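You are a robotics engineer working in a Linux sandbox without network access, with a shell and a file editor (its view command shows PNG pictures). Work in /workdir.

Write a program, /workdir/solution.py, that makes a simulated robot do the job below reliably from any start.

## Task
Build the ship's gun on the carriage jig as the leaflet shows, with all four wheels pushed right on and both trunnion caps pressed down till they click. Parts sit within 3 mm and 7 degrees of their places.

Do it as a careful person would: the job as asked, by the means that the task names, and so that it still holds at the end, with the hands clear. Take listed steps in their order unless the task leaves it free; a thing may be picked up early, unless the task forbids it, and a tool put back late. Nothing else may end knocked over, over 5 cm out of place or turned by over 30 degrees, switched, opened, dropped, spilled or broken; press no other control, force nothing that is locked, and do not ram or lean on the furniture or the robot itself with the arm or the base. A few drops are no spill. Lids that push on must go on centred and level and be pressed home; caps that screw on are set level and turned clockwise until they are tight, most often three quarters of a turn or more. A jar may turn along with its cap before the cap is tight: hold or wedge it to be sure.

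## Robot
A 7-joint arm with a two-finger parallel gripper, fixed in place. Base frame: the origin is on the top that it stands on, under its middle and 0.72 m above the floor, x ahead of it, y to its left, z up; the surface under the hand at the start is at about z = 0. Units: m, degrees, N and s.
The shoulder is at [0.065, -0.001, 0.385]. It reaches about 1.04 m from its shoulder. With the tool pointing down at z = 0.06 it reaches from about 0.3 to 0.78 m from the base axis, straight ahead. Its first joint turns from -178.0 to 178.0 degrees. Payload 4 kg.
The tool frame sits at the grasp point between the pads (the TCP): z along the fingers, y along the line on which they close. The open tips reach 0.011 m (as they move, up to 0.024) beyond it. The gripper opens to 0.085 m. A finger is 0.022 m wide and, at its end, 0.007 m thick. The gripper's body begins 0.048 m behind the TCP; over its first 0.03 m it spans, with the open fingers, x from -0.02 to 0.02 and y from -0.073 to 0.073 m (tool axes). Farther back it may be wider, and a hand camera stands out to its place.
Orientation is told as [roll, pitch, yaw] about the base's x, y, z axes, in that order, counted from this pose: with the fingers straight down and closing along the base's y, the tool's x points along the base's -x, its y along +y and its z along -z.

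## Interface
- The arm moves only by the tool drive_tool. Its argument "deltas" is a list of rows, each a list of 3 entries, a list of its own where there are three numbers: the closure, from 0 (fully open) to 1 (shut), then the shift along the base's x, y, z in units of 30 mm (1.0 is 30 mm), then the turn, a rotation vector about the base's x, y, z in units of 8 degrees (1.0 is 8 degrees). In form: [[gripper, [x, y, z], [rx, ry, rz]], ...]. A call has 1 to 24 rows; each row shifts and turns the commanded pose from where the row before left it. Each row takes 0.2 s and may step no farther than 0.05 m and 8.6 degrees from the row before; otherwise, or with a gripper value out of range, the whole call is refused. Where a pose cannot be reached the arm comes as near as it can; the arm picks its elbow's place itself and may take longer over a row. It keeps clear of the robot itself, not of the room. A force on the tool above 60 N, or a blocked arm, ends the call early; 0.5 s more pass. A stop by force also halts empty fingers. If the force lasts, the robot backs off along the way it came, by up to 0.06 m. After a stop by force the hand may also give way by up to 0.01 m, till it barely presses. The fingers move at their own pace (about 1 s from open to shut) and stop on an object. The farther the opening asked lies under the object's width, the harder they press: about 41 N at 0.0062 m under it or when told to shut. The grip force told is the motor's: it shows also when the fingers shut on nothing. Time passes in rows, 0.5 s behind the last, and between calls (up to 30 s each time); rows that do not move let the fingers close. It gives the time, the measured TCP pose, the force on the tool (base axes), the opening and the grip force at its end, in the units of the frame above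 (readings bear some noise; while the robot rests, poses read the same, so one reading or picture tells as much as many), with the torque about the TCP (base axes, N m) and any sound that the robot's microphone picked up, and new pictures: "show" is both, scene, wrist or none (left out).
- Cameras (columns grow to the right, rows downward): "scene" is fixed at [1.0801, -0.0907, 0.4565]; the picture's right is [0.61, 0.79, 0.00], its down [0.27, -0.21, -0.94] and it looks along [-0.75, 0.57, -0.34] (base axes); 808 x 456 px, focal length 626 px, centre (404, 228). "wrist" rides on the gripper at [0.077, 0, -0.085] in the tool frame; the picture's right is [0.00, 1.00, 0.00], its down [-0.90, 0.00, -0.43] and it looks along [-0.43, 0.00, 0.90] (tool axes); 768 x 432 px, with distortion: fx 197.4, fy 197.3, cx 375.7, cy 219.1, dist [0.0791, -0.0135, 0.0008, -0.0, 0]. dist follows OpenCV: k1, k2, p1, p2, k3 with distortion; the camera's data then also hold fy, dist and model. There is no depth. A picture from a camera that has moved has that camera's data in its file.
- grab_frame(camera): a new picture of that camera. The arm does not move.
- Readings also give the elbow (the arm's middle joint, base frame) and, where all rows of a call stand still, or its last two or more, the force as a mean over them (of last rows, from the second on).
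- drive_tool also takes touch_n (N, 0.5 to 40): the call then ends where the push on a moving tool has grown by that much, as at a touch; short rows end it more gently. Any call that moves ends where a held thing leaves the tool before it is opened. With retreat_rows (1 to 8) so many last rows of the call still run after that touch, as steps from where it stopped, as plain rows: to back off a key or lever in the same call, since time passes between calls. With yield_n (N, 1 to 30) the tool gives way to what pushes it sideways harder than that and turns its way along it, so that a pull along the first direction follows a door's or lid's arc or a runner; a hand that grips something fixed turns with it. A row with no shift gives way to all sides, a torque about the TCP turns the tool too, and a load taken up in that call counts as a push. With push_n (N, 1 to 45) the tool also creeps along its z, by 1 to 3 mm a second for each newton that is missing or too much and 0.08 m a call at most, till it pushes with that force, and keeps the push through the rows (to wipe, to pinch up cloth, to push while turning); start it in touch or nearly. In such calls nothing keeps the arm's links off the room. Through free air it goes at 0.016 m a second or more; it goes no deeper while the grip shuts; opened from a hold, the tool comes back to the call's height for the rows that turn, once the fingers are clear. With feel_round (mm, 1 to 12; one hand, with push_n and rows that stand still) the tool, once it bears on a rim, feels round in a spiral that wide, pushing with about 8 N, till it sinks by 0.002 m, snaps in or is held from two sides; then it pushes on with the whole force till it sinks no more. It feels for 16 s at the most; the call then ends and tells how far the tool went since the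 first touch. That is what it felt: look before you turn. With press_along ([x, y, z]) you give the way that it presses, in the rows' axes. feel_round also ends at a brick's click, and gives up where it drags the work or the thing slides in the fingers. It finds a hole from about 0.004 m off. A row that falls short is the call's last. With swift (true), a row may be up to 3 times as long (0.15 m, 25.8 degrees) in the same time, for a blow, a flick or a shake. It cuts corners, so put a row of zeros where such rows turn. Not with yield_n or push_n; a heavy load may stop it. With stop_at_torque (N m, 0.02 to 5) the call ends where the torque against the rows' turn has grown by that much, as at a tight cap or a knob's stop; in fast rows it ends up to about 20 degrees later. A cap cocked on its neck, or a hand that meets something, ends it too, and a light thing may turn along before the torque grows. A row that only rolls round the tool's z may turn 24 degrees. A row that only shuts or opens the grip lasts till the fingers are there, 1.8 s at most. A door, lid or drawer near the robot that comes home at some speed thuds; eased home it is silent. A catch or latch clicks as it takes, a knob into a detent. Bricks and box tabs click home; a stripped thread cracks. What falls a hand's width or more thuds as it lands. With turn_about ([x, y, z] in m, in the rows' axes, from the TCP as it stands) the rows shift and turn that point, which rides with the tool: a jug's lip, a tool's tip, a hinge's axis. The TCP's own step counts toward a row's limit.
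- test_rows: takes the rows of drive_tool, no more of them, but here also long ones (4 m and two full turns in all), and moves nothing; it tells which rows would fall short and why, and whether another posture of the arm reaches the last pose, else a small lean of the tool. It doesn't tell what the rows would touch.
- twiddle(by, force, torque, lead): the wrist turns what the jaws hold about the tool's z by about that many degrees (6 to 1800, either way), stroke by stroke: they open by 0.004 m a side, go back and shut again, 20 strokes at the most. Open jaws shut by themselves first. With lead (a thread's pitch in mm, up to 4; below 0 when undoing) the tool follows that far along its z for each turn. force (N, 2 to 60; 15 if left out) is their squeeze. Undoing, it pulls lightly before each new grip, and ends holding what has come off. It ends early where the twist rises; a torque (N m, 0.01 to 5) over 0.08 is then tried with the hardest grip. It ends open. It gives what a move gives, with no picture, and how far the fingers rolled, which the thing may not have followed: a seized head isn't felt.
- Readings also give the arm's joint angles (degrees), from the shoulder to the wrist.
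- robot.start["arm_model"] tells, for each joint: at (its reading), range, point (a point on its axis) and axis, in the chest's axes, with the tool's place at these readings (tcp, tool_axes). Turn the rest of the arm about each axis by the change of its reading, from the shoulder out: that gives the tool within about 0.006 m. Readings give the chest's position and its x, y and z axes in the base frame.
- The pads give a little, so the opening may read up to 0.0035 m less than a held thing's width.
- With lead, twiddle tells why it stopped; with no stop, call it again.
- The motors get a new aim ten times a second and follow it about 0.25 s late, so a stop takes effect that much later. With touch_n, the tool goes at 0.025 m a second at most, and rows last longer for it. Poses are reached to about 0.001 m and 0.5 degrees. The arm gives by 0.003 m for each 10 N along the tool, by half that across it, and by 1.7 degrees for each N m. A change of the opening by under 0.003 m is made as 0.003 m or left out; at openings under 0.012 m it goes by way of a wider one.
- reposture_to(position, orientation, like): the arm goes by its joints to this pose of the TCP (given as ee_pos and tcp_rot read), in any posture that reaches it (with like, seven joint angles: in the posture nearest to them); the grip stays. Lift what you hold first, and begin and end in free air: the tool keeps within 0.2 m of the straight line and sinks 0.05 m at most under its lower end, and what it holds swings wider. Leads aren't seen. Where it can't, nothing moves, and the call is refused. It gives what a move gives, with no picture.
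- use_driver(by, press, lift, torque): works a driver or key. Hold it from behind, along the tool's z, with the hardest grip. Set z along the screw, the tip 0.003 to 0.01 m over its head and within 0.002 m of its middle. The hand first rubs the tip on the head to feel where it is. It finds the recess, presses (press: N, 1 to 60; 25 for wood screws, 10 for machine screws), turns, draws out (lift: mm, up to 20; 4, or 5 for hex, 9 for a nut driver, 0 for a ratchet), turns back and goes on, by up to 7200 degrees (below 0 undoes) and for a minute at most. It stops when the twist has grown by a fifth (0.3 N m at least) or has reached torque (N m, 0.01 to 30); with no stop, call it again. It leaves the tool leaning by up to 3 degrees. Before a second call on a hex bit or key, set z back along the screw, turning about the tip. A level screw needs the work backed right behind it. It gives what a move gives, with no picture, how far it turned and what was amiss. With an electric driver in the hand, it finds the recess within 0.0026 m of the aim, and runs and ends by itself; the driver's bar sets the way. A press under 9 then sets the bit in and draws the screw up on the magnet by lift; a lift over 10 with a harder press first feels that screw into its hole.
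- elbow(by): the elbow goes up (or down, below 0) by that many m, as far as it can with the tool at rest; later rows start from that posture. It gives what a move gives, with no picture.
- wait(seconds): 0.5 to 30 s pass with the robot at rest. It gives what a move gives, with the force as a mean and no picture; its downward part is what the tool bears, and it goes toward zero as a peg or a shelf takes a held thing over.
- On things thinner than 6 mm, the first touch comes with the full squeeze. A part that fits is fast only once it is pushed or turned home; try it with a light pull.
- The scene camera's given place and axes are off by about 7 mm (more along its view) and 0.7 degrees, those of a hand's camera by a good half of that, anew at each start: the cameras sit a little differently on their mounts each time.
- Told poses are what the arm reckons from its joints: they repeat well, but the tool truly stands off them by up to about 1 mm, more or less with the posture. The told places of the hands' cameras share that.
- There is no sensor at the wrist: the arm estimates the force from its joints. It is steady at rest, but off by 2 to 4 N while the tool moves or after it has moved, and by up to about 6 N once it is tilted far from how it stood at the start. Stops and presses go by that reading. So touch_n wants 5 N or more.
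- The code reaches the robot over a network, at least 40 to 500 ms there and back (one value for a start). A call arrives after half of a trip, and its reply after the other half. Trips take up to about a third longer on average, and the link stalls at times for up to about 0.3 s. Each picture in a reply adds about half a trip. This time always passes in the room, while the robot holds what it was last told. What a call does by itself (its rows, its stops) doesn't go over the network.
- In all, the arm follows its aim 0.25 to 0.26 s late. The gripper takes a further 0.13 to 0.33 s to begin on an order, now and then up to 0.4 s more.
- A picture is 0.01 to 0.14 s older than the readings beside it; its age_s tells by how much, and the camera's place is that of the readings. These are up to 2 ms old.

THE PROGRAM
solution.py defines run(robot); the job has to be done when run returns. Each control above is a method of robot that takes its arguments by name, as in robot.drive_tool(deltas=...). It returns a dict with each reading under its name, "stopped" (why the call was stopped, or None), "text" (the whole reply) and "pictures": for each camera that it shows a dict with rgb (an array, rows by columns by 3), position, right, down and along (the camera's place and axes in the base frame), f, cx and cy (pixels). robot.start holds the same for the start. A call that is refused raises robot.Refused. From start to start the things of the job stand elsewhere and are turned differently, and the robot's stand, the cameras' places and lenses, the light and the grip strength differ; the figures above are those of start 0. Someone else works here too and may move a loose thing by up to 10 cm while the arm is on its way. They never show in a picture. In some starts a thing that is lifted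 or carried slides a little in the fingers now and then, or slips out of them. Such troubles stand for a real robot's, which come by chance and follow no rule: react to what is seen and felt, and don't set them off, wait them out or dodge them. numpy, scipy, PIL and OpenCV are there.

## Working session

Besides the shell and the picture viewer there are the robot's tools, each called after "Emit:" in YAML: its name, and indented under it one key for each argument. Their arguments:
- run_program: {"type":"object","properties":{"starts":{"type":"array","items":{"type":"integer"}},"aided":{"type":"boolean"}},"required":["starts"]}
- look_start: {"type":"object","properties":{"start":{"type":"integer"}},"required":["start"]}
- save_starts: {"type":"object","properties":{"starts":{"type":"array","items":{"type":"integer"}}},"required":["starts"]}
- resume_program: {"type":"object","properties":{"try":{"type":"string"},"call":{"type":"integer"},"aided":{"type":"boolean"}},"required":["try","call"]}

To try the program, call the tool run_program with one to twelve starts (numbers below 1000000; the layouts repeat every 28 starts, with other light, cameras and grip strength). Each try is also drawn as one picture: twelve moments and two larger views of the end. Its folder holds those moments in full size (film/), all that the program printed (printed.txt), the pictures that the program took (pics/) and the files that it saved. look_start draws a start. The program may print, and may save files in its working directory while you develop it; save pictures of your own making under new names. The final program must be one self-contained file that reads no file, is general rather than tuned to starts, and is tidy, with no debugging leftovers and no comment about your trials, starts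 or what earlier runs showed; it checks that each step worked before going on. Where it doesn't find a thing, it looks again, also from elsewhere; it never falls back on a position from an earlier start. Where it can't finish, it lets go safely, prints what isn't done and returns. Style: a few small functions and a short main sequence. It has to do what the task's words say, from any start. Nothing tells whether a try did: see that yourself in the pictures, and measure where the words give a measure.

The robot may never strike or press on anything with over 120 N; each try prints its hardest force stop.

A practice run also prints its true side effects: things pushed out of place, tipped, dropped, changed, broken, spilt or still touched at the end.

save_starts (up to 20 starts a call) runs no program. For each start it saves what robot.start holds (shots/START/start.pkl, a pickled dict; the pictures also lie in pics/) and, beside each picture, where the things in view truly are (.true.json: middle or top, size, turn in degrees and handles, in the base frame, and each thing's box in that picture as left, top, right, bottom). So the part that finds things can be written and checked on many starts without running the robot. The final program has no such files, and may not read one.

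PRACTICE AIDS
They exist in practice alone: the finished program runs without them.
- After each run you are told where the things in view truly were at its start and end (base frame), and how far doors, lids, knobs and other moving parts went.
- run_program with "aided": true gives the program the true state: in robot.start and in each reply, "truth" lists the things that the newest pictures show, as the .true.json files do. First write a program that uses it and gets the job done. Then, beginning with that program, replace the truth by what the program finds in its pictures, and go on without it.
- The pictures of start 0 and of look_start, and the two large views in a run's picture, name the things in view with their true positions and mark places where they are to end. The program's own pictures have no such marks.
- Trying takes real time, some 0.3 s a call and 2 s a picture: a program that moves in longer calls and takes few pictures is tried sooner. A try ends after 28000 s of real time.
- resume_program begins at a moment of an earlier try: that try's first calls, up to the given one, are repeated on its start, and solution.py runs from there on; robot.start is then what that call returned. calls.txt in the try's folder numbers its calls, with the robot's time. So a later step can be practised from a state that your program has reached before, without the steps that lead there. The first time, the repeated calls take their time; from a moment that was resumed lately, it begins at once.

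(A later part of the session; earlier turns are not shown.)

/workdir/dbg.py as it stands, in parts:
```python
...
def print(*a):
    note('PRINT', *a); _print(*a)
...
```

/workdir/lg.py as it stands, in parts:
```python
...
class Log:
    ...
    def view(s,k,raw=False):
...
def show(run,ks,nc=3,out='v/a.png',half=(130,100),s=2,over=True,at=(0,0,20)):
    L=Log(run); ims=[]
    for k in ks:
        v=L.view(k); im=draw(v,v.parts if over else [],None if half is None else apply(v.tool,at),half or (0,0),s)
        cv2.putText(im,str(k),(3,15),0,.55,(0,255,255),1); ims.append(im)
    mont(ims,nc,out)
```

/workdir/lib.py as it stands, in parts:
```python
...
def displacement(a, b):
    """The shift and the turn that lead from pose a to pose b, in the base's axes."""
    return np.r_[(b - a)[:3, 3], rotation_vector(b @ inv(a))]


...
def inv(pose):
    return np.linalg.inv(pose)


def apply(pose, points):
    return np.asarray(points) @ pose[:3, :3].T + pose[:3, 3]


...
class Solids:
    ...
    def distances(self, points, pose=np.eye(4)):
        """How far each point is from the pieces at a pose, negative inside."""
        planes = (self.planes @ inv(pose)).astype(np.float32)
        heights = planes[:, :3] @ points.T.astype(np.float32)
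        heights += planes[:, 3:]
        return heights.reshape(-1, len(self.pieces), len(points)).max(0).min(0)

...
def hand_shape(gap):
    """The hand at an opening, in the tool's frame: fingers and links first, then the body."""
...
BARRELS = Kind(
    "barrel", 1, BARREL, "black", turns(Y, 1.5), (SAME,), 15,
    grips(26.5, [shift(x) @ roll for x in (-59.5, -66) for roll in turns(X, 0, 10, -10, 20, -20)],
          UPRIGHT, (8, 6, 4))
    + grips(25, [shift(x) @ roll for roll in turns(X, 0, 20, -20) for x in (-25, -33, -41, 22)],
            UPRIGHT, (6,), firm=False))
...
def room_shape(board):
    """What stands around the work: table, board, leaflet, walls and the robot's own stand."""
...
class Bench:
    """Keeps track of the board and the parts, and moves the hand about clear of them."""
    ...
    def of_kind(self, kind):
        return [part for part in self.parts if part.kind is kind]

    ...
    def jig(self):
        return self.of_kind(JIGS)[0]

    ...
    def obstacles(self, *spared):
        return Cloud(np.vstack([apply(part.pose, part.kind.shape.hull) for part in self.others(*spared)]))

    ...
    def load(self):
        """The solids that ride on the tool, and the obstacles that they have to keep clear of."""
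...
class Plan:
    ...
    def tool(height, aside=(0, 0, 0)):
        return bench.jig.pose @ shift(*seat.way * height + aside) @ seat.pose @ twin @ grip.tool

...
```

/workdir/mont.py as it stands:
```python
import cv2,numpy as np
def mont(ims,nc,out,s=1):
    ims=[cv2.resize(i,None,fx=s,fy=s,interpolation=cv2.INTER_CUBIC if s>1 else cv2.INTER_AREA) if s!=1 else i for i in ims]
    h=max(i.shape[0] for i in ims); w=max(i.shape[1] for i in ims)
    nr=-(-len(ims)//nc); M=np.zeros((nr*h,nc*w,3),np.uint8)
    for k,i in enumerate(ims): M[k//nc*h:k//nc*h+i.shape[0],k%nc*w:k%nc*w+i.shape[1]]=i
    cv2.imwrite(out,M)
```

Emit:
run_program:
  starts: [64,70,73,71,57,58,59,61,75,82]
  aided: true

```text
start 64: the program ran to its end; ended at 806 s after 534 calls; force stops 0; side effects: none; picture: runs/037_start64/film.png
truly, at the start (base frame, m): axletree middle [0.416, 0.312, 0.007], turned -173.0 degrees; carriage cheek middle [0.13, 0.234, 0.036], turned 90.0 degrees; axletree middle [0.202, 0.111, 0.019], turned 107.0 degrees; carriage cheek middle [0.185, 0.234, 0.036], turned 90.0 degrees; carriage wheel middle [0.28, 0.59, 0.024], turned 90.0 degrees; carriage wheel middle [0.247, 0.71, 0.024], turned -148.0 degrees; carriage wheel middle [0.396, 0.608, 0.024], turned 111.0 degrees; carriage wheel middle [0.335, 0.652, 0.024], turned 90.0 degrees; quoin middle [0.33, 0.355, 0.021], turned 93.0 degrees; gun barrel middle [0.16, 0.673, 0.028], turned 90.0 degrees; trunnion cap middle [0.28, 0.725, 0.021], turned 90.0 degrees; trunnion cap middle [0.335, 0.725, 0.021], turned 90.0 degrees; gun carriage leaflet middle [-0.057, 0.527, 0.133], turned 92.0 degrees; carriage jig middle [0.205, 0.45, 0.027], turned 90.0 degrees; gun carriage board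 middle [0.24, 0.45, 0.014], turned 90.0 degrees
truly, at the end (base frame, m): axletree middle [0.205, 0.406, 0.044], turned 90.0 degrees; carriage cheek middle [0.225, 0.449, 0.071], turned 90.0 degrees; axletree middle [0.205, 0.494, 0.044], turned 90.0 degrees; carriage cheek middle [0.185, 0.449, 0.071], turned 90.0 degrees; carriage wheel middle [0.24, 0.494, 0.043], turned 90.0 degrees; carriage wheel middle [0.17, 0.406, 0.044], turned -90.0 degrees; carriage wheel middle [0.17, 0.494, 0.043], turned 90.0 degrees; carriage wheel middle [0.24, 0.406, 0.044], turned -90.0 degrees; quoin middle [0.205, 0.4, 0.06], turned 90.0 degrees; gun barrel middle [0.206, 0.48, 0.087], turned 90.0 degrees; trunnion cap middle [0.185, 0.486, 0.096], turned 90.0 degrees; trunnion cap middle [0.225, 0.486, 0.096], turned 89.0 degrees; carriage jig middle [0.205, 0.45, 0.027], turned 90.0 degrees; gun carriage board middle [0.24, 0.45, 0.014], turned 90.0 degrees; gun carriage leaflet middle [-0.057, 0.527, 0.133], turned 92.0 degrees
The gun is built.
real 1350 cpu 138 calls 534 pics 142

start 70: the program ran to its end; ended at 730 s after 491 calls; force stops 0; side effects: none; picture: runs/037_start70/film.png
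truly, at the start (base frame, m): axletree middle [0.299, 0.062, 0.016], turned 166.0 degrees; carriage cheek middle [0.18, 0.184, 0.036], turned 90.0 degrees; axletree middle [0.385, 0.085, 0.019], turned -15.0 degrees; carriage cheek middle [0.235, 0.184, 0.036], turned 90.0 degrees; carriage wheel middle [0.33, 0.54, 0.024], turned 90.0 degrees; carriage wheel middle [0.33, 0.602, 0.024], turned 90.0 degrees; carriage wheel middle [0.385, 0.54, 0.024], turned 90.0 degrees; carriage wheel middle [0.404, 0.618, 0.024], turned -108.0 degrees; quoin middle [0.461, 0.273, 0.019], turned -2.0 degrees; gun barrel middle [0.21, 0.623, 0.028], turned 90.0 degrees; trunnion cap middle [0.33, 0.675, 0.021], turned 90.0 degrees; trunnion cap middle [0.385, 0.675, 0.021], turned 90.0 degrees; gun carriage leaflet middle [-0.028, 0.469, 0.133], turned 89.0 degrees; carriage jig middle [0.255, 0.4, 0.027], turned 90.0 degrees; gun carriage board middle [0.29, 0.4, 0.014], turned 90.0 degrees
truly, at the end (base frame, m): axletree middle [0.255, 0.356, 0.044], turned 90.0 degrees; carriage cheek middle [0.275, 0.399, 0.071], turned 90.0 degrees; axletree middle [0.255, 0.444, 0.044], turned -90.0 degrees; carriage cheek middle [0.235, 0.399, 0.071], turned 90.0 degrees; carriage wheel middle [0.29, 0.356, 0.044], turned -90.0 degrees; carriage wheel middle [0.29, 0.444, 0.043], turned -90.0 degrees; carriage wheel middle [0.22, 0.444, 0.043], turned 90.0 degrees; carriage wheel middle [0.22, 0.356, 0.043], turned -90.0 degrees; quoin middle [0.256, 0.351, 0.06], turned 90.0 degrees; gun barrel middle [0.255, 0.43, 0.087], turned 90.0 degrees; trunnion cap middle [0.234, 0.436, 0.096], turned 90.0 degrees; trunnion cap middle [0.275, 0.436, 0.096], turned -89.0 degrees; carriage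 jig middle [0.255, 0.4, 0.027], turned 90.0 degrees; gun carriage board middle [0.29, 0.4, 0.014], turned 90.0 degrees; gun carriage leaflet middle [-0.028, 0.469, 0.133], turned 89.0 degrees
The gun is built.
real 1248 cpu 138 calls 491 pics 143

start 73: the program ran to its end; ended at 953 s after 637 calls; force stops 0; side effects: none; picture: runs/037_start73/film.png
truly, at the start (base frame, m): axletree middle [0.344, 0.582, 0.019], turned 6.0 degrees; carriage cheek middle [0.616, 0.33, 0.036], turned 180.0 degrees; axletree middle [0.493, 0.598, 0.019], turned 91.0 degrees; carriage cheek middle [0.616, 0.385, 0.036], turned 180.0 degrees; carriage wheel middle [0.26, 0.48, 0.024], turned -180.0 degrees; carriage wheel middle [0.198, 0.48, 0.024], turned -180.0 degrees; carriage wheel middle [0.247, 0.558, 0.024], turned -97.0 degrees; carriage wheel middle [0.167, 0.567, 0.024], turned 68.0 degrees; quoin middle [0.693, 0.426, 0.021], turned 157.0 degrees; gun barrel middle [0.142, 0.335, 0.022], turned -86.0 degrees; trunnion cap middle [0.125, 0.48, 0.021], turned 180.0 degrees; trunnion cap middle [0.125, 0.535, 0.021], turned 180.0 degrees; carriage jig middle [0.4, 0.405, 0.027], turned 180.0 degrees
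truly, at the end (base frame, m): axletree middle [0.356, 0.405, 0.044], turned 0.0 degrees; carriage cheek middle [0.402, 0.425, 0.071], turned -180.0 degrees; axletree middle [0.444, 0.405, 0.044], turned 180.0 degrees; carriage cheek middle [0.402, 0.385, 0.071], turned 180.0 degrees; carriage wheel middle [0.356, 0.37, 0.043], turned 180.0 degrees; carriage wheel middle [0.444, 0.37, 0.043], turned 180.0 degrees; carriage wheel middle [0.444, 0.441, 0.043], turned 0.0 degrees; carriage wheel middle [0.356, 0.441, 0.043], turned 180.0 degrees; quoin middle [0.449, 0.405, 0.06], turned 180.0 degrees; gun barrel middle [0.371, 0.405, 0.087], turned 180.0 degrees; trunnion cap middle [0.365, 0.384, 0.096], turned 180.0 degrees; trunnion cap middle [0.365, 0.425, 0.096], turned 179.0 degrees; carriage jig middle [0.4, 0.405, 0.027], turned 180.0 degrees; gun carriage board middle [0.4, 0.44, 0.014], turned -180.0 degrees; gun carriage leaflet middle [0.429, 0.117, 0.133], turned 175.0 degrees
the axletree is not where it was
the cheek slipped out of the fingers
the barrel sags in the fingers
there is no clear way
the barrel sags in the fingers
The gun is built.
real 1480 cpu 172 calls 637 pics 197

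start 71: the program ran to its end; ended at 1714 s after 877 calls; force stops 0; side effects: none; picture: runs/037_start71/film.png
truly, at the start (base frame, m): axletree middle [0.754, -0.274, 0.017], turned 19.0 degrees; carriage cheek middle [0.598, -0.273, 0.036], turned 135.0 degrees; axletree middle [0.624, -0.002, 0.019], turned 15.0 degrees; carriage cheek middle [0.637, -0.234, 0.036], turned 135.0 degrees; carriage wheel middle [0.453, 0.085, 0.024], turned 135.0 degrees; carriage wheel middle [0.409, 0.129, 0.024], turned 135.0 degrees; carriage wheel middle [0.569, 0.16, 0.015], turned 144.0 degrees; carriage wheel middle [0.445, 0.238, 0.024], turned 9.0 degrees; quoin middle [0.742, -0.053, 0.021], turned 55.0 degrees; gun barrel middle [0.366, 0.005, 0.025], turned -151.0 degrees; trunnion cap middle [0.357, 0.18, 0.021], turned 135.0 degrees; trunnion cap middle [0.396, 0.219, 0.021], turned 135.0 degrees; carriage jig middle [0.499, -0.067, 0.027], turned 135.0 degrees; gun carriage board middle [0.523, -0.042, 0.014], turned 135.0 degrees; gun carriage leaflet middle [0.299, -0.282, 0.133], turned 124.0 degrees
truly, at the end (base frame, m): axletree middle [0.532, -0.102, 0.044], turned 135.0 degrees; carriage cheek middle [0.516, -0.057, 0.071], turned 135.0 degrees; axletree middle [0.469, -0.04, 0.044], turned 135.0 degrees; carriage cheek middle [0.488, -0.086, 0.071], turned 135.0 degrees; carriage wheel middle [0.507, -0.126, 0.043], turned -45.0 degrees; carriage wheel middle [0.557, -0.077, 0.043], turned 135.0 degrees; carriage wheel middle [0.445, -0.065, 0.043], turned -45.0 degrees; carriage wheel middle [0.494, -0.015, 0.043], turned -45.0 degrees; quoin middle [0.536, -0.104, 0.06], turned 135.0 degrees; gun barrel middle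 [0.48, -0.05, 0.087], turned 135.0 degrees; trunnion cap middle [0.489, -0.031, 0.096], turned 135.0 degrees; trunnion cap middle [0.461, -0.06, 0.096], turned 136.0 degrees; carriage jig middle [0.501, -0.07, 0.027], turned 135.0 degrees; gun carriage board middle [0.525, -0.044, 0.014], turned 135.0 degrees; gun carriage leaflet middle [0.299, -0.282, 0.133], turned 124.0 degrees
the wheel hangs askew in the fingers
the wheel hangs askew in the fingers
the barrel slipped out of the fingers
the fingers met something above the barrel
the fingers met something above the barrel
the fingers met something above the barrel
the fingers met something above the barrel
the fingers met something above the barrel
the barrel sags in the fingers
the barrel slipped out of the fingers
The gun is built.
real 2129 cpu 234 calls 877 pics 286

start 57: the program ran to its end; ended at 826 s after 495 calls; force stops 0; side effects: none; picture: runs/037_start57/film.png
truly, at the start (base frame, m): axletree middle [0.391, 0.503, 0.019], turned -40.0 degrees; carriage cheek middle [0.18, 0.234, 0.036], turned 90.0 degrees; axletree middle [0.299, 0.277, 0.019], turned -155.0 degrees; carriage cheek middle [0.235, 0.234, 0.036], turned 90.0 degrees; carriage wheel middle [0.31, 0.613, 0.024], turned -84.0 degrees; carriage wheel middle [0.292, 0.709, 0.024], turned -24.0 degrees; carriage wheel middle [0.424, 0.615, 0.024], turned -64.0 degrees; carriage wheel middle [0.385, 0.652, 0.024], turned 90.0 degrees; quoin middle [0.402, 0.38, 0.021], turned 40.0 degrees; gun barrel middle [0.21, 0.673, 0.028], turned 90.0 degrees; trunnion cap middle [0.33, 0.725, 0.021], turned 90.0 degrees; trunnion cap middle [0.385, 0.725, 0.021], turned 90.0 degrees; carriage jig middle [0.255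, 0.45, 0.027], turned 90.0 degrees; gun carriage board middle [0.29, 0.45, 0.014], turned 90.0 degrees; gun carriage leaflet middle [-0.033, 0.551, 0.133], turned 91.0 degrees
truly, at the end (base frame, m): axletree middle [0.255, 0.406, 0.044], turned -90.0 degrees; carriage cheek middle [0.275, 0.449, 0.071], turned 90.0 degrees; axletree middle [0.255, 0.494, 0.044], turned 90.0 degrees; carriage cheek middle [0.235, 0.449, 0.071], turned 90.0 degrees; carriage wheel middle [0.29, 0.494, 0.043], turned 90.0 degrees; carriage wheel middle [0.22, 0.494, 0.043], turned -90.0 degrees; carriage wheel middle [0.22, 0.406, 0.044], turned -90.0 degrees; carriage wheel middle [0.29, 0.406, 0.044], turned -90.0 degrees; quoin middle [0.255, 0.401, 0.06], turned 90.0 degrees; gun barrel middle [0.255, 0.48, 0.087], turned 90.0 degrees; trunnion cap middle [0.235, 0.486, 0.096], turned -91.0 degrees; trunnion cap middle [0.275, 0.486, 0.096], turned 90.0 degrees; carriage jig middle [0.255, 0.45, 0.027], turned 90.0 degrees; gun carriage board middle [0.29, 0.45, 0.014], turned 90.0 degrees; gun carriage leaflet middle [-0.033, 0.551, 0.133], turned 91.0 degrees
The gun is built.
real 1306 cpu 131 calls 495 pics 136

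start 58: the program ran to its end; ended at 869 s after 535 calls; force stops 0; side effects: none; picture: runs/037_start58/film.png
truly, at the start (base frame, m): axletree middle [0.478, 0.535, 0.007], turned 17.0 degrees; carriage cheek middle [0.18, 0.234, 0.036], turned 90.0 degrees; axletree middle [0.424, 0.409, 0.019], turned -44.0 degrees; carriage cheek middle [0.235, 0.234, 0.036], turned 90.0 degrees; carriage wheel middle [0.33, 0.59, 0.024], turned 90.0 degrees; carriage wheel middle [0.293, 0.662, 0.024], turned 85.0 degrees; carriage wheel middle [0.385, 0.59, 0.024], turned 90.0 degrees; carriage wheel middle [0.441, 0.7, 0.024], turned -60.0 degrees; quoin middle [0.387, 0.174, 0.021], turned 67.0 degrees; gun barrel middle [0.21, 0.673, 0.028], turned 90.0 degrees; trunnion cap middle [0.33, 0.725, 0.021], turned 90.0 degrees; trunnion cap middle [0.385, 0.725, 0.021], turned 90.0 degrees; carriage jig middle [0.255, 0.45, 0.027], turned 90.0 degrees; gun carriage board middle [0.29, 0.45, 0.014], turned 90.0 degrees; gun carriage leaflet middle [-0.026, 0.496, 0.133], turned 93.0 degrees
truly, at the end (base frame, m): axletree middle [0.255, 0.406, 0.044], turned -90.0 degrees; carriage cheek middle [0.275, 0.449, 0.071], turned 90.0 degrees; axletree middle [0.255, 0.494, 0.044], turned -90.0 degrees; carriage cheek middle [0.235, 0.449, 0.071], turned 90.0 degrees; carriage wheel middle [0.29, 0.406, 0.044], turned 90.0 degrees; carriage wheel middle [0.29, 0.494, 0.043], turned -90.0 degrees; carriage wheel middle [0.22, 0.494, 0.043], turned 90.0 degrees; carriage wheel middle [0.22, 0.406, 0.043], turned -90.0 degrees; quoin middle [0.255, 0.401, 0.06], turned 90.0 degrees; gun barrel middle [0.256, 0.48, 0.087], turned 90.0 degrees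; trunnion cap middle [0.235, 0.486, 0.096], turned -91.0 degrees; trunnion cap middle [0.276, 0.486, 0.096], turned 90.0 degrees; carriage jig middle [0.255, 0.45, 0.027], turned 90.0 degrees; gun carriage board middle [0.29, 0.45, 0.014], turned 90.0 degrees; gun carriage leaflet middle [-0.026, 0.496, 0.133], turned 93.0 degrees
The gun is built.
real 1384 cpu 140 calls 535 pics 150

start 59: the program ran to its end; ended at 869 s after 537 calls; force stops 0; side effects: none; picture: runs/037_start59/film.png
truly, at the start (base frame, m): axletree middle [0.454, 0.089, 0.015], turned 178.0 degrees; carriage cheek middle [0.23, 0.234, 0.036], turned 90.0 degrees; axletree middle [0.425, 0.409, 0.019], turned 19.0 degrees; carriage cheek middle [0.285, 0.234, 0.036], turned 90.0 degrees; carriage wheel middle [0.38, 0.59, 0.024], turned 90.0 degrees; carriage wheel middle [0.38, 0.652, 0.024], turned 90.0 degrees; carriage wheel middle [0.435, 0.59, 0.024], turned 90.0 degrees; carriage wheel middle [0.482, 0.701, 0.024], turned 158.0 degrees; quoin middle [0.501, 0.216, 0.021], turned -99.0 degrees; gun barrel middle [0.26, 0.673, 0.028], turned 90.0 degrees; trunnion cap middle [0.38, 0.725, 0.021], turned 90.0 degrees; trunnion cap middle [0.435, 0.725, 0.021], turned 90.0 degrees; gun carriage leaflet middle [0.045, 0.453, 0.133], turned 88.0 degrees; carriage jig middle [0.305, 0.45, 0.027], turned 90.0 degrees; gun carriage board middle [0.34, 0.45, 0.014], turned 90.0 degrees
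truly, at the end (base frame, m): axletree middle [0.305, 0.406, 0.044], turned -90.0 degrees; carriage cheek middle [0.285, 0.449, 0.071], turned 90.0 degrees; axletree middle [0.305, 0.494, 0.044], turned -90.0 degrees; carriage cheek middle [0.325, 0.449, 0.071], turned 90.0 degrees; carriage wheel middle [0.341, 0.406, 0.043], turned 90.0 degrees; carriage wheel middle [0.34, 0.494, 0.043], turned -90.0 degrees; carriage wheel middle [0.27, 0.494, 0.043], turned 90.0 degrees; carriage wheel middle [0.27, 0.406, 0.043], turned 90.0 degrees; quoin middle [0.305, 0.401, 0.06], turned 90.0 degrees; gun barrel middle [0.305, 0.48, 0.087], turned 90.0 degrees; trunnion cap middle [0.285, 0.486, 0.096], turned 90.0 degrees; trunnion cap middle [0.325, 0.486, 0.096], turned 90.0 degrees; carriage jig middle [0.305, 0.45, 0.027], turned 90.0 degrees; gun carriage board middle [0.34, 0.45, 0.014], turned 90.0 degrees; gun carriage leaflet middle [0.045, 0.453, 0.133], turned 88.0 degrees
the rear axletree is not in its place
The gun is built.
real 1355 cpu 141 calls 537 pics 158

start 61: the program ran to its end; ended at 885 s after 601 calls; force stops 0; side effects: none; picture: runs/037_start61/film.png
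truly, at the start (base frame, m): axletree middle [0.44, 0.412, 0.019], turned -129.0 degrees; carriage cheek middle [0.23, 0.184, 0.036], turned 90.0 degrees; axletree middle [0.492, 0.141, 0.019], turned 36.0 degrees; carriage cheek middle [0.285, 0.184, 0.036], turned 90.0 degrees; carriage wheel middle [0.38, 0.54, 0.024], turned 90.0 degrees; carriage wheel middle [0.349, 0.612, 0.024], turned 122.0 degrees; carriage wheel middle [0.435, 0.54, 0.024], turned 90.0 degrees; carriage wheel middle [0.492, 0.636, 0.024], turned 29.0 degrees; quoin middle [0.445, 0.053, 0.016], turned 56.0 degrees; gun barrel middle [0.224, 0.594, 0.023], turned 128.0 degrees; trunnion cap middle [0.38, 0.675, 0.021], turned 90.0 degrees; trunnion cap middle [0.435, 0.675, 0.021], turned 90.0 degrees
truly, at the end (base frame, m): axletree middle [0.305, 0.444, 0.044], turned -90.0 degrees; carriage cheek middle [0.326, 0.399, 0.071], turned 90.0 degrees; axletree middle [0.305, 0.356, 0.044], turned 90.0 degrees; carriage cheek middle [0.285, 0.4, 0.071], turned 90.0 degrees; carriage wheel middle [0.34, 0.444, 0.043], turned 90.0 degrees; carriage wheel middle [0.27, 0.445, 0.043], turned 90.0 degrees; carriage wheel middle [0.34, 0.356, 0.043], turned 90.0 degrees; carriage wheel middle [0.27, 0.357, 0.043], turned -90.0 degrees; quoin middle [0.306, 0.35, 0.06], turned 90.0 degrees; gun barrel middle [0.306, 0.43, 0.087], turned 89.0 degrees; trunnion cap middle [0.285, 0.437, 0.096], turned -90.0 degrees; trunnion cap middle [0.326, 0.436, 0.096], turned -90.0 degrees; carriage jig middle [0.305, 0.4, 0.027], turned 90.0 degrees; gun carriage board middle [0.34, 0.4, 0.014], turned 90.0 degrees; gun carriage leaflet middle [0.012, 0.515, 0.133], turned 95.0 degrees
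the trunnion cap slipped out of the fingers
the trunnion cap is not where it was
the trunnion cap is not where it was
The gun is built.
real 1416 cpu 177 calls 601 pics 185

start 75: the program ran to its end; ended at 1657 s after 860 calls; force stops 0; side effects: none; picture: runs/037_start75/film.png
truly, at the start (base frame, m): axletree middle [0.489, 0.532, 0.019], turned 21.0 degrees; carriage cheek middle [0.23, 0.184, 0.036], turned 90.0 degrees; axletree middle [0.433, 0.162, 0.019], turned 73.0 degrees; carriage cheek middle [0.285, 0.184, 0.036], turned 90.0 degrees; carriage wheel middle [0.38, 0.54, 0.024], turned 90.0 degrees; carriage wheel middle [0.336, 0.626, 0.024], turned -129.0 degrees; carriage wheel middle [0.435, 0.54, 0.024], turned 90.0 degrees; carriage wheel middle [0.471, 0.629, 0.024], turned 129.0 degrees; quoin middle [0.39, 0.036, 0.011], turned -171.0 degrees; gun barrel middle [0.26, 0.624, 0.028], turned 90.0 degrees; trunnion cap middle [0.38, 0.675, 0.021], turned 90.0 degrees; trunnion cap middle [0.435, 0.675, 0.021], turned 90.0 degrees; gun carriage leaflet middle [0.047, 0.465, 0.133], turned 87.0 degrees; carriage jig middle [0.305, 0.4, 0.027], turned 90.0 degrees; gun carriage board middle [0.34, 0.4, 0.014], turned 90.0 degrees
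truly, at the end (base frame, m): axletree middle [0.305, 0.444, 0.044], turned -90.0 degrees; carriage cheek middle [0.325, 0.399, 0.071], turned 90.0 degrees; axletree middle [0.305, 0.356, 0.044], turned 90.0 degrees; carriage cheek middle [0.285, 0.399, 0.071], turned 90.0 degrees; carriage wheel middle [0.34, 0.356, 0.044], turned 90.0 degrees; carriage wheel middle [0.34, 0.444, 0.044], turned -90.0 degrees; carriage wheel middle [0.27, 0.356, 0.044], turned -90.0 degrees; carriage wheel middle [0.27, 0.444, 0.044], turned 90.0 degrees; quoin middle [0.372, -0.052, 0.011], turned 175.0 degrees; gun barrel middle [0.26, 0.624, 0.028], turned 90.0 degrees; trunnion cap middle [0.38, 0.675, 0.021], turned 90.0 degrees; trunnion cap middle [0.435, 0.675, 0.021], turned 90.0 degrees; carriage jig middle [0.305, 0.4, 0.027], turned 90.0 degrees; gun carriage board middle [0.34, 0.4, 0.014], turned 90.0 degrees; gun carriage leaflet middle [0.047, 0.465, 0.133], turned 87.0 degrees; capstan leaflet middle [0.271, 0.18, -0.187], turned 90.0 degrees
the quoin is not where it was
there is no clear way
there is no clear way
there is no clear way
there is no clear way
there is no clear way
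there is no clear way
there is no clear way
there is no clear way
there is no clear way
there is no clear way
there is no clear way
there is no clear way
there is no clear way
there is no clear way
there is no clear way
there is no clear way
there is no clear way
there is no clear way
there is no clear way
there is no clear way
there is no clear way
there is no clear way
Stopped: the quoin could not be fitted. Not fitted: quoin, barrel, left trunnion cap, right trunnion cap
real 1818 cpu 211 calls 860 pics 294

start 82: the program ran to its end; ended at 973 s after 514 calls; force stops 0; side effects: none; picture: runs/037_start82/film.png
truly, at the start (base frame, m): axletree middle [0.431, 0.227, 0.019], turned -126.0 degrees; carriage cheek middle [0.23, 0.184, 0.036], turned 90.0 degrees; axletree middle [0.449, 0.419, 0.019], turned -100.0 degrees; carriage cheek middle [0.285, 0.184, 0.036], turned 90.0 degrees; carriage wheel middle [0.38, 0.54, 0.024], turned 90.0 degrees; carriage wheel middle [0.329, 0.657, 0.024], turned 40.0 degrees; carriage wheel middle [0.466, 0.547, 0.024], turned -47.0 degrees; carriage wheel middle [0.435, 0.602, 0.024], turned 90.0 degrees; quoin middle [0.332, 0.091, 0.021], turned -81.0 degrees; gun barrel middle [0.26, 0.623, 0.028], turned 90.0 degrees; trunnion cap middle [0.38, 0.675, 0.021], turned 90.0 degrees; trunnion cap middle [0.435, 0.675, 0.021], turned 90.0 degrees; gun carriage leaflet middle [0.015, 0.466, 0.133], turned 93.0 degrees
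truly, at the end (base frame, m): axletree middle [0.305, 0.356, 0.044], turned -90.0 degrees; carriage cheek middle [0.326, 0.399, 0.071], turned 90.0 degrees; axletree middle [0.305, 0.444, 0.044], turned -90.0 degrees; carriage cheek middle [0.286, 0.399, 0.071], turned 90.0 degrees; carriage wheel middle [0.341, 0.356, 0.044], turned -90.0 degrees; carriage wheel middle [0.341, 0.444, 0.043], turned 90.0 degrees; carriage wheel middle [0.27, 0.356, 0.044], turned -90.0 degrees; carriage wheel middle [0.27, 0.444, 0.043], turned 90.0 degrees; quoin middle [0.305, 0.351, 0.06], turned 90.0 degrees; gun barrel middle [0.305, 0.43, 0.087], turned 90.0 degrees; trunnion cap middle [0.286, 0.436, 0.096], turned -90.0 degrees; trunnion cap middle [0.326, 0.436, 0.096], turned -90.0 degrees; carriage jig middle [0.305, 0.4, 0.027], turned 90.0 degrees; gun carriage board middle [0.34, 0.4, 0.014], turned 90.0 degrees; gun carriage leaflet middle [0.015, 0.466, 0.133], turned 93.0 degrees
the axletree is not where it was
The gun is built.
real 1507 cpu 149 calls 514 pics 152
```

```bash
cd /workdir; cat > nt.sh <<'E'
#!/bin/bash
# nt.sh run 'start-regex' count
grep -v "seated 0.00" runs/$1/x_notes.txt | grep -E "^ *[0-9]+ p" | awk "/$2/{f=1} f" | grep -v "check\|  jig\|stays\|'jig'\|  at \|  push" | cut -c1-150 | head -${3:-40}
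E
chmod +x nt.sh; ./nt.sh 037_start75 "quoin" 22; echo; ./nt.sh 037_start73 "plan barrel" 30; echo;  ./nt.sh 037_start71 "plan front right wheel" 90
```

```text
 27 p11  plan front axletree 0.72 [  0.0   0.0 -35.7   0.0   0.0 -90.0] 28 28
 38 p15  picked axletree [0.3 0.8 0.2 0.0 0.1 0.3] 14.10 21.30
 41 p16    slid [-0.1  0.2  0.4 -0.0 -0.6  0.1] 0.57 TRUE [ 0.2 -0.2  0.2 -0.2]
 45 p17    slid [-0.0  0.0  0.0 -0.0 -0.2  0.0] 0.55 TRUE [ 0.2 -0.3 -0.8 -0.5]
 56 p19  plan rear axletree 0.72 [  0.0   0.0 -35.7   0.0   0.0 -90.0] 28 28
 73 p23  picked axletree [ 0.8 -0.2 -0.0 -0.2  0.2  0.0] 14.10 20.70
 76 p24    slid [-0.1  0.2  0.0 -0.0 -0.3  0.1] 0.57 TRUE [-0.4  0.2 -0.1 -0.3]
 80 p25    slid [-0.1  0.0  0.3 -0.1 -0.3 -0.0] 0.60 TRUE [-0.3 -0.5 -0.4 -0.1]
 94 p27  plan left cheek 0.00 [-14.0   0.0 -42.9   0.0   0.0 180.0] 23 23
106 p31  picked cheek [-0.0  0.1 -0.5 -0.4 -0.2 -0.3] 9.00 23.60
109 p32    slid [-0.0  0.1 -0.0  0.2 -0.0  0.1] 0.56 TRUE [-0.1 -0.6  0.6 -0.3]
113 p33    slid [-0.0  0.0 -0.0 -0.0 -0.0 -0.0] 0.60 TRUE [ 0.5  0.4  0.2 -0.1]
122 p35  plan right cheek 0.64 [-14.0   0.0 -42.9   0.0   0.0 180.0] 23 23
134 p39  picked cheek [-0.0 -0.8  0.4 -0.2 -0.0 -0.0] 9.00 23.60
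137 p40    slid [ 0.0  0.2 -0.1 -0.1 -0.1  0.1] 0.58 TRUE [-0.2 -0.3 -0.1 -0.1]
141 p41    slid [-0.0 -0.0  0.0 -0.0 -0.0 -0.0] 0.60 TRUE [-0.3 -0.0 -0.2 -0.2]
149 p43  plan front right wheel 1.89 [ -0.0   8.7 -14.7   7.9  -7.9  89.8] 45 45
163 p47  picked wheel [ 0.7  0.3  0.2  0.0 -0.0 -0.2] 30.70 24.80
166 p48    slid [ 0.1  0.1  0.3  0.0  0.4 -0.0] 0.65 TRUE [ 0.6  0.1 -0.3  0.9]
170 p49    slid [ 0.0  0.0 -0.0 -0.0  0.3 -0.0] 0.67 TRUE [ 0.0 -0.1  0.2  0.9]
180 p52  plan rear right wheel 2.31 [ -0.0   9.1 -17.2   7.9  -7.9  89.8] 45 45
193 p56  picked wheel [ 0.2 -0.2  0.2 -0.0 -0.0 -0.2] 30.70 25.00

430 p140 plan barrel 3.68 [ 66.0   0.0 -15.4   0.0   0.0   0.0] 32.50 40.50
445 p144 picked barrel [-0.1 -0.0  0.6  0.2 -0.0  0.0] 27.10 18.30
448 p145   slid [-0.0  0.0  0.3  0.0  0.1  0.0] 0.06 TRUE [ 6.3  0.6 26.7 17.4]
448 p145   swung [ 6.5  0.3 25.8  0.1 23.7 -0.0] 0.46
448 p145 PRINT the barrel sags in the fingers
451 p146   slid [ 0.1  0.0  0.1 -0.0  0.1 -0.0] 0.29 TRUE [-0.5  0.0  1.2  1.1]
451 p146   swung [ 0.1  0.0  0.1 -0.1  0.1  0.0] 0.29
490 p162 plan barrel 3.71 [ 59.5   3.0 -17.1  10.0   0.0   0.0] 40.50 40.50
504 p166 picked barrel [-0.2 -0.5 -0.2 -0.3 -0.1  0.0] 26.90 17.60
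507 p167   slid [-0.1  0.1  2.1  0.0  1.6 -0.1] 0.26 TRUE [0.5 1.0 8.0 0.2]
507 p167   swung [ 0.6  0.7  8.5  0.4  8.4 -0.3] 0.51
511 p168   slid [ 0.2  0.0  1.3  0.0  1.1 -0.1] 0.49 TRUE [ 0.5 -0.1  1.2  0.6]
511 p168   swung [ 0.4  0.1  1.2  0.3  1.4 -0.1] 0.51
515 p169   slid [ 0.0 -0.1  0.3  0.1  0.5  0.0] 0.45 TRUE [ 0.2 -0.6 -0.3  0.4]
515 p169   swung [ 0.1 -0.0  0.3  0.4  0.7 -0.0] 0.46
524 p171 plan left trunnion cap 1.76 [  0.0  -5.0 -23.8   0.0   0.0  90.0] 48 48
528 p173   rival 0.01 0.52 0.61
535 p175 picked trunnion cap [-0.2  0.4  0.5 -0.2 -0.2 -0.4] 34.00 17.60
538 p176   slid [-0.1  0.2  0.3 -0.0 -0.0  0.1] 0.76 TRUE [-0.1 -0.0 -0.3  0.4]
542 p177   slid [-0.0  0.0  0.2  0.0 -0.1  0.0] 0.76 TRUE [ 0.9 -0.2 -0.3 -0.6]
567 p180 HEARD 'snap'
572 p182 plan right trunnion cap 2.12 [  0.0  -5.0 -23.8   0.0   0.0 -90.0] 48 48
584 p186 picked trunnion cap [ 0.0  0.3  0.2 -0.1 -0.1 -0.0] 34.00 17.50
587 p187   slid [ 0.0  0.2 -0.1 -0.0  0.1  0.0] 0.78 TRUE [ 0.3  0.5  0.1 -0.1]
591 p188   slid [ 0.1  0.0 -0.1  0.1  0.0 -0.1] 0.87 TRUE [ 0.3 -0.3  0.6 -0.2]
619 p191 HEARD 'snap'
635 p197 PRINT The gun is built.
637 p197 PRINT real 1480 cpu 172 calls 637 pics 197

139 p43  plan front right wheel 1.89 [ -0.0   8.7 -14.7   7.9  -7.9  89.8] 45 45
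151 p47  picked wheel [ 0.1  0.6  0.2  0.2 -0.1  0.3] 30.80 20.70
154 p48    slid [ 0.4 -0.0  2.1 -0.0  0.3  0.0] 0.10 TRUE [18.5 -0.3  3.4  9.7]
154 p48    swung [-1.5  0.3  1.6 -0.1 19.3 -0.2] 0.19
154 p48  PRINT the wheel hangs askew in the fingers
156 p49    slid [ 3.2  0.0 17.7 -0.0 -0.1 -0.0] 0.18 TRUE [17.9 -0.0  1.4 10.9]
156 p49    swung [-0.1 -0.2  0.2  0.0  4.1  0.0] 0.05
156 p49  PRINT the wheel hangs askew in the fingers
194 p63    lost wheel 0.08
194 p63  plan front right wheel 1.89 [ -0.0   8.7 -14.7   7.9  -7.9  89.8] 45 45
207 p67  picked wheel [ 0.3  0.8  0.2  0.1 -0.1  0.1] 30.80 20.60
210 p68    slid [ 0.1  0.2  0.2  0.0  0.3 -0.1] 0.75 TRUE [ 0.8 -0.2 -0.3 -0.1]
214 p69    slid [ 0.0  0.0  0.1 -0.0  0.3 -0.0] 0.73 TRUE [ 0.3 -0.4 -0.2  0.8]
224 p72  plan rear right wheel 1.62 [  0.0  -6.0 -16.0   0.0   0.0 -90.0] 45 45
237 p76  picked wheel [ 0.2 -0.8  0.0 -0.1 -0.1  0.1] 30.80 21.00
240 p77    slid [ 0.0 -0.0  4.6 -0.0 -0.2  0.0] 0.18 TRUE [ 0.4 -0.1 -3.9 -0.1]
240 p77    swung [ 0.1  0.3 -4.3  0.0  1.3 -0.2] 0.83
244 p78    slid [ 0.0  0.0  0.0  0.0  0.1 -0.0] 0.82 TRUE [ 1.0 -0.4 -0.0 -0.1]
253 p81  plan front left wheel 3.38 [ -0.0   9.1 -17.2   7.9  -7.9  89.8] 45 45
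264 p85  picked wheel [-0.0  0.0  0.1  0.2 -0.3  0.0] 30.80 21.80
268 p86    slid [ 0.1  0.2  0.1 -0.0  0.3  0.0] 0.77 TRUE [-0.7  0.3  0.9  0.0]
272 p87    slid [ 0.0  0.1  0.0 -0.0  0.2  0.0] 0.68 TRUE [-0.8  0.5  1.0 -0.1]
284 p90  plan rear left wheel 1.62 [  0.0  -6.0 -16.0   0.0   0.0 -90.0] 45 45
297 p94  picked wheel [ 0.6 -0.3 -0.3 -0.2 -0.1 -0.2] 30.80 21.40
301 p95    slid [0.1 0.2 0.1 0.0 0.6 0.1] 0.77 TRUE [-0.5  0.5  0.4 -0.2]
305 p96    slid [ 0.0  0.0 -0.0  0.0  0.1  0.1] 0.73 TRUE [-0.7  0.6  0.8 -0.2]
315 p99  plan quoin 1.12 [ 11.0   0.0 -36.6   0.0   0.0   0.0] 36 36
329 p103 picked quoin [ 0.0  0.2  0.3 -0.0 -0.1 -0.2] 22.00 24.40
332 p104   slid [-0.0  0.1  0.3 -0.1 -0.9  0.0] 0.62 TRUE [-0.1 -0.8 -0.2 -0.1]
336 p105   slid [ 0.1  0.0 -0.1  0.0  0.6 -0.0] 0.62 TRUE [-0.8 -0.8 -0.7  0.7]
344 p107 plan barrel 1.72 [ 59.5  -3.0 -17.1 -10.0   0.0   0.0] 40.50 40.50
356 p111 picked barrel [-0.5  0.5 -0.1  0.4 -0.1 -0.3] 27.00 28.50
357 p111 !! [0.4125, 0.029, 0.0628] [0.9, 2.2, -1.5] stopped in row 2: the held thing left the tool; the commanded pose is 
358 p111 PRINT the barrel slipped out of the fingers
391 p125 plan barrel 2.63 [ 59.5  -3.4 -19.1 -10.0   0.0   0.0] 40.50 40.50
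402 p128 PRINT the fingers met something above the barrel
438 p142 plan barrel 3.93 [ 59.5  -3.0 -17.1 -10.0   0.0   0.0] 32.50 40.50
448 p145 PRINT the fingers met something above the barrel
484 p159 plan barrel 3.32 [ 59.5  -3.0 -17.1 -10.0   0.0   0.0] 35.50 40.50
495 p162 PRINT the fingers met something above the barrel
528 p176 plan barrel 3.66 [ 59.5  -3.0 -17.1 -10.0   0.0   0.0] 32.50 40.50
538 p179 PRINT the fingers met something above the barrel
574 p193 plan barrel 3.26 [ 59.5  -3.0 -17.1 -10.0   0.0   0.0] 35.50 40.50
585 p196 PRINT the fingers met something above the barrel
620 p210 plan barrel 3.47 [ 59.5  -3.0 -17.1 -10.0   0.0   0.0] 35.50 40.50
641 p214 picked barrel [ 0.9 -1.5 -2.8 -0.5  0.4 -0.1] 27.00 28.00
644 p215   slid [-0.0 -0.0 -1.4  0.0  0.6 -0.0] 0.08 TRUE [ 5.8  2.2 24.6  9.5]
644 p215   swung [ 5.8  0.2 23.7 -0.1 23.6  0.2] 0.38
644 p215 PRINT the barrel sags in the fingers
647 p216   slid [ 0.8  0.1  1.7 -0.0  1.0 -0.1] 0.15 TRUE [ 1.5 -1.5  7.6  5.6]
647 p216   swung [ 3.3  0.2  4.5 -0.2  5.8 -0.2] 0.22
688 p232 plan barrel 2.92 [ 59.5  -3.0 -17.1  -0.0  15.7 179.3] 40.50 40.50
700 p236 picked barrel [ 0.4 -0.3  0.2 -0.4 -0.2 -0.1] 27.00 28.10
702 p236 !! [0.688, -0.122, 0.1101] [1.4, 0.6, -0.2] stopped in row 5: the held thing left the tool; the commanded pose is 
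704 p237 PRINT the barrel slipped out of the fingers
737 p251 plan barrel 2.88 [ 59.5  -3.0 -17.1  -0.0  15.7 179.3] 40.50 40.50
751 p255 picked barrel [-0.3  0.0 -0.2 -0.3  0.1  0.0] 27.40 28.00
754 p256   slid [-0.2  0.4  2.1 -0.1 -2.0  0.1] 0.60 TRUE [ 1.3  2.4  2.7 -2.9]
756 p257   slid [-0.2  0.2  1.3 -0.1 -1.1 -0.0] 0.59 TRUE [-2.0 -0.1  1.5  3.9]
760 p258   slid [-0.0  0.1  0.4 -0.1 -0.4 -0.0] 0.60 TRUE [-1.2 -0.1  0.3  3.8]
770 p260 plan left trunnion cap 1.78 [  0.0  -5.0 -23.8   0.0   0.0  90.0] 48 48
781 p264 picked trunnion cap [-0.2  0.5 -0.1  0.1 -0.4 -0.1] 33.80 16.70
784 p265   slid [-0.0  0.2  0.1 -0.0  0.0  0.1] 0.69 TRUE [ 0.3  1.7  0.5 -0.3]
788 p266   slid [-0.1  0.1  0.2  0.0 -0.0 -0.0] 0.79 TRUE [ 1.1  2.0  0.1 -0.3]
810 p269 HEARD 'snap'
815 p271 plan right trunnion cap 1.87 [  0.0  -5.0 -23.8   0.0   0.0 -90.0] 48 48
827 p275 picked trunnion cap [ 0.2  0.5 -0.2 -0.2 -0.2  0.0] 33.80 21.10
830 p276   slid [ 0.0  0.1 -0.1 -0.0 -0.1  0.0] 0.73 TRUE [ 1.1  2.1  0.2 -0.2]
834 p277   slid [ 0.1 -0.0 -0.0  0.1 -0.0 -0.0] 0.82 TRUE [ 0.4  2.4 -0.1 -0.1]
859 p280 HEARD 'snap'
875 p286 PRINT The gun is built.
877 p286 PRINT real 2129 cpu 234 calls 877 pics 286
```

```bash
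cd /workdir; export OMP_NUM_THREADS=1 OPENBLAS_NUM_THREADS=1; ./nt.sh 037_start75 "regrip|plan quoin" 14; ./nt.sh 037_start73 "sags" 8;  python3 - <<'E'
from lg import *
show('037_start71',[109,110,125,127,144,213],nc=2,half=None,s=1)
E
```

```text
269 p79  regrip quoin 13.77 [  5.0 -14.5 -24.5 -35.2  35.2  84.9] 64 64
277 p82    lost quoin 0.01
277 p82  PRINT the quoin is not where it was
308 p96  regrip quoin 13.88 [  5.0 -14.5 -24.5 -35.2  35.2  84.9] 64 64
321 p100 picked quoin [ 0.1 -0.4  0.1 -0.2 -0.0  0.0] 49.90 22.20
322 p100 PRINT there is no clear way
322 p100 PRINT there is no clear way
359 p114 regrip quoin 13.90 [  5.0 -14.5 -24.5 -35.2  35.2  84.9] 64 64
371 p118 picked quoin [-0.2 -0.4 -0.2 -0.0 -0.1 -0.3] 49.90 22.30
372 p118 PRINT there is no clear way
372 p118 PRINT there is no clear way
406 p132 regrip quoin 13.91 [  5.0 -14.5 -24.5 -35.2  35.2  84.9] 64 64
419 p136 picked quoin [-0.3 -0.7 -0.6 -0.2 -0.3 -0.2] 49.90 21.90
420 p136 PRINT there is no clear way
392 p126 PRINT the barrel sags in the fingers
393 p126 PRINT there is no clear way
430 p140   lost barrel 0.09
430 p140 plan barrel 3.68 [ 66.0   0.0 -15.4   0.0   0.0   0.0] 32.50 40.50
445 p144 picked barrel [-0.1 -0.0  0.6  0.2 -0.0  0.0] 27.10 18.30
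448 p145   slid [-0.0  0.0  0.3  0.0  0.1  0.0] 0.06 TRUE [ 6.3  0.6 26.7 17.4]
448 p145   swung [ 6.5  0.3 25.8  0.1 23.7 -0.0] 0.46
448 p145 PRINT the barrel sags in the fingers
```

View /workdir/v/a.png

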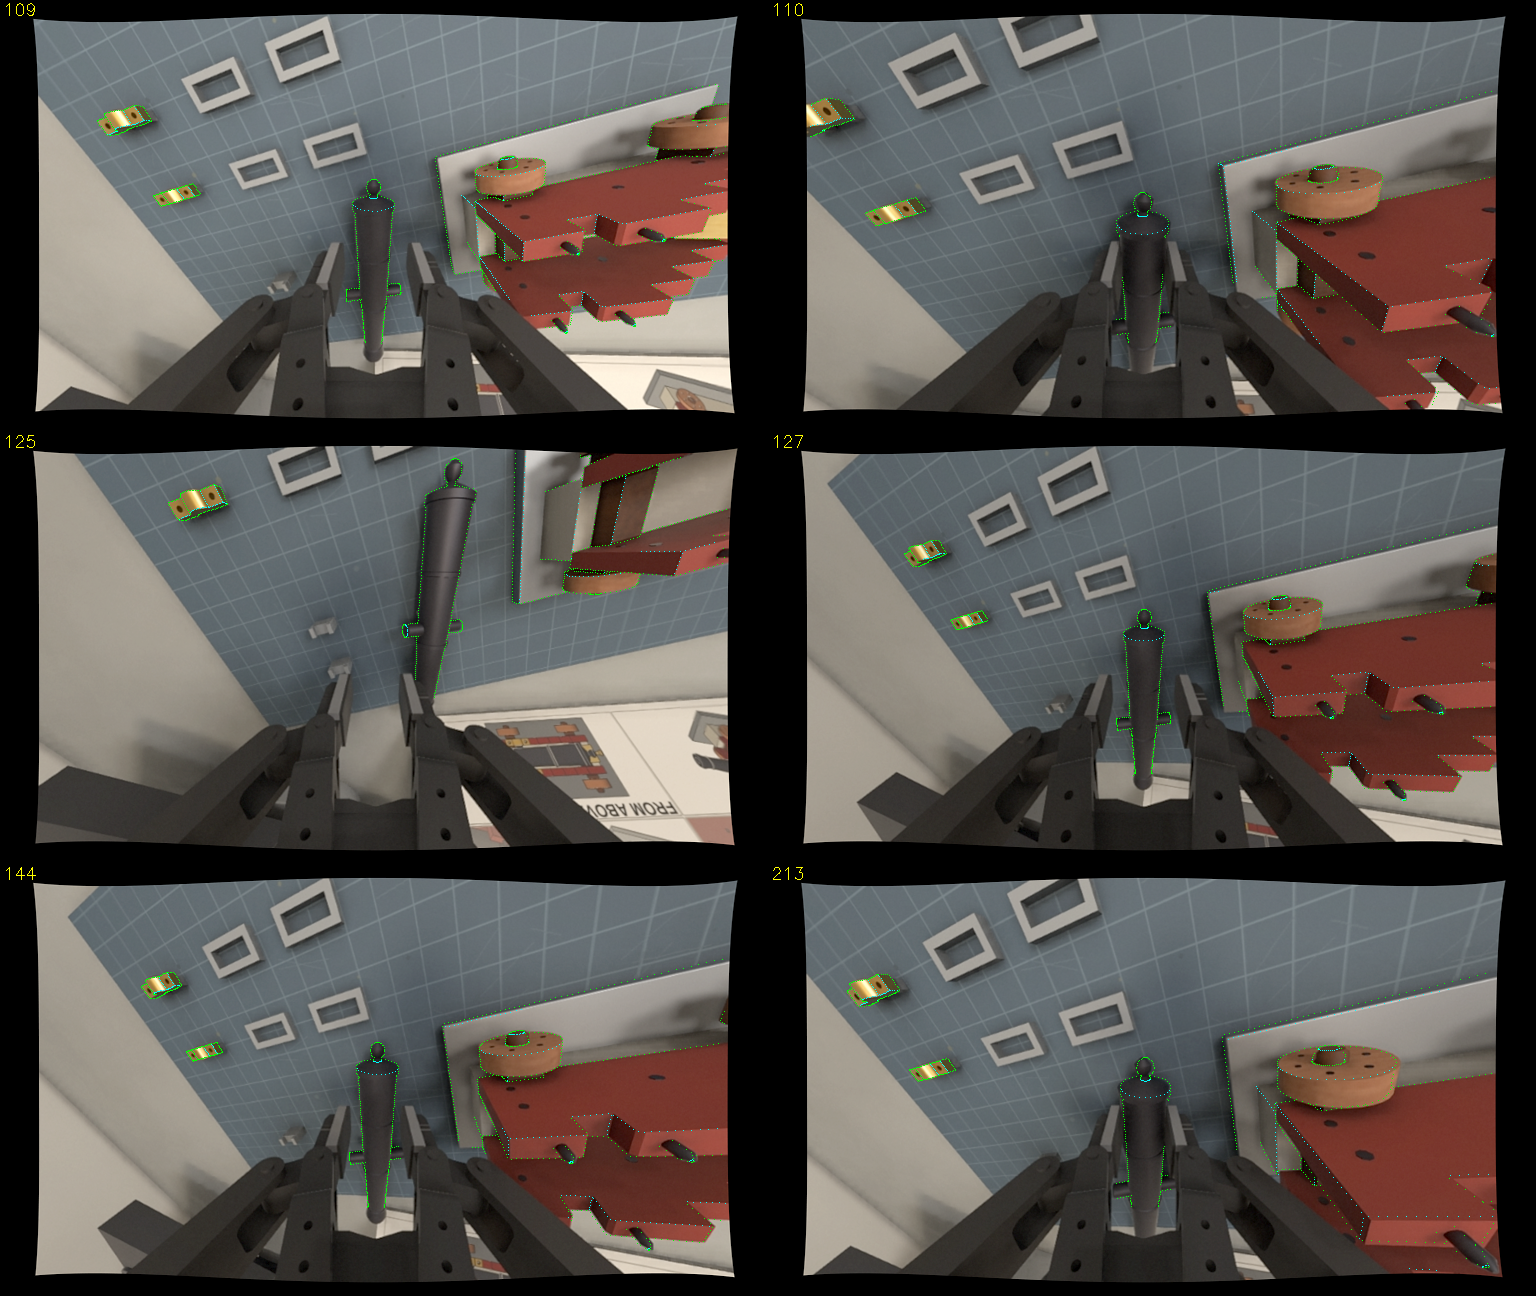

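```bash
cd /workdir; export OMP_NUM_THREADS=1 OPENBLAS_NUM_THREADS=1; python3 - <<'E'
from lg import *
import types,time
L=Log('037_start71'); d=pickle.load(open('shots/15/start.pkl','rb')); b=Bench(types.SimpleNamespace(start=d)); b.board=L.board; b.room=room_shape(L.board)
for k,c in ((127,402),(144,448),(161,495),(178,538),(195,585),(212,641),(109,356)):
    v=L.view(k); b.parts=v.parts; bar=b.of_kind(BARRELS)[0]; drift=displacement(L.shots[k]['tool'],v.tool)
    J=[q for q in L.quiet if q[1]=='joints' and L.shots[k]['call']<q[0]<=c]
    print(k,'gap',v.gap,[(q[0],np.round(np.array(q[3])*1000)[2],q[4]) for q in J[-3:]])
    q=J[-1]; T=v.tool.copy(); T[:3,3]=np.array(q[3])*1000+drift[:3]
    H=hand_shape(round(q[5]*1000)); pts=b.obstacles(bar).points; dd=H.distances(pts,T); i=dd.argmin()
    print('   clear',dd.min().round(1),'tool',apply(inv(T),pts[i]).round(1),'jig',apply(inv(b.jig.pose),pts[i]).round(1),'above',apply(inv(bar.pose),T[:3,3]).round(1))
E
```

```text
127 gap 40.300000000000004 [(400, np.float64(57.0), [-2.3, 3.5, 0.0]), (401, np.float64(57.0), [-2.7, 4.1, -0.3]), (402, np.float64(55.0), [-1.8, 3.0, 3.6])]
   clear -2.0 tool [ -9.6  56.6 -48.1] jig [62.  16.2 82. ] above [-61.2  -6.6  30.8]
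144 gap 32.300000000000004 [(446, np.float64(55.0), [0.2, 1.2, 1.6]), (447, np.float64(54.0), [-0.8, 2.7, 1.2]), (448, np.float64(54.0), [-1.5, 2.9, 1.5])]
   clear -3.0 tool [ -8.4  54.9 -51. ] jig [62.  16.2 82. ] above [-59.3  -5.9  29.2]
161 gap 35.3 [(493, np.float64(56.0), [0.7, 1.2, 0.4]), (494, np.float64(55.0), [-0.5, 2.5, 1.8]), (495, np.float64(52.0), [-2.2, 2.1, 1.5])]
   clear -3.1 tool [ -8.3  55.9 -52.5] jig [62.  16.2 82. ] above [-59.8  -5.6  27.4]
178 gap 31.9 [(536, np.float64(56.0), [-0.7, 2.0, 4.3]), (537, np.float64(55.0), [-0.1, 2.0, 1.7]), (538, np.float64(50.0), [1.0, -0.3, 0.3])]
   clear -4.3 tool [ -9.6  54.5 -53.3] jig [62.  15.4 81.2] above [-60.7  -4.4  26.3]
195 gap 35.3 [(583, np.float64(53.0), [-1.5, 2.4, 0.9]), (584, np.float64(54.0), [-2.5, 2.7, 0.6]), (585, np.float64(53.0), [-1.3, 2.6, 1.7])]
   clear -1.7 tool [ -8.9  56.5 -50.2] jig [62.  16.2 82. ] above [-59.8  -5.8  28.7]
212 gap 35.3 [(638, np.float64(42.0), [-11.3, 13.1, 18.5]), (639, np.float64(42.0), [-11.2, 12.8, 18.8]), (640, np.float64(44.0), [-8.5, 10.0, 23.1])]
   clear -5.6 tool [ -8.1  54.9 -59.2] jig [62.  15.4 81.2] above [-60.5  -3.4  20.1]
109 gap 40.300000000000004 [(353, np.float64(57.0), [2.2, 1.9, 0.1]), (354, np.float64(43.0), [1.7, 1.3, 0.1]), (355, np.float64(43.0), [1.8, 1.5, 0.0])]
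   clear 8.7 tool [ -2.6  67.6 -52.5] jig [62.  16.2 82. ] above [-59.1  -3.   17.3]
```

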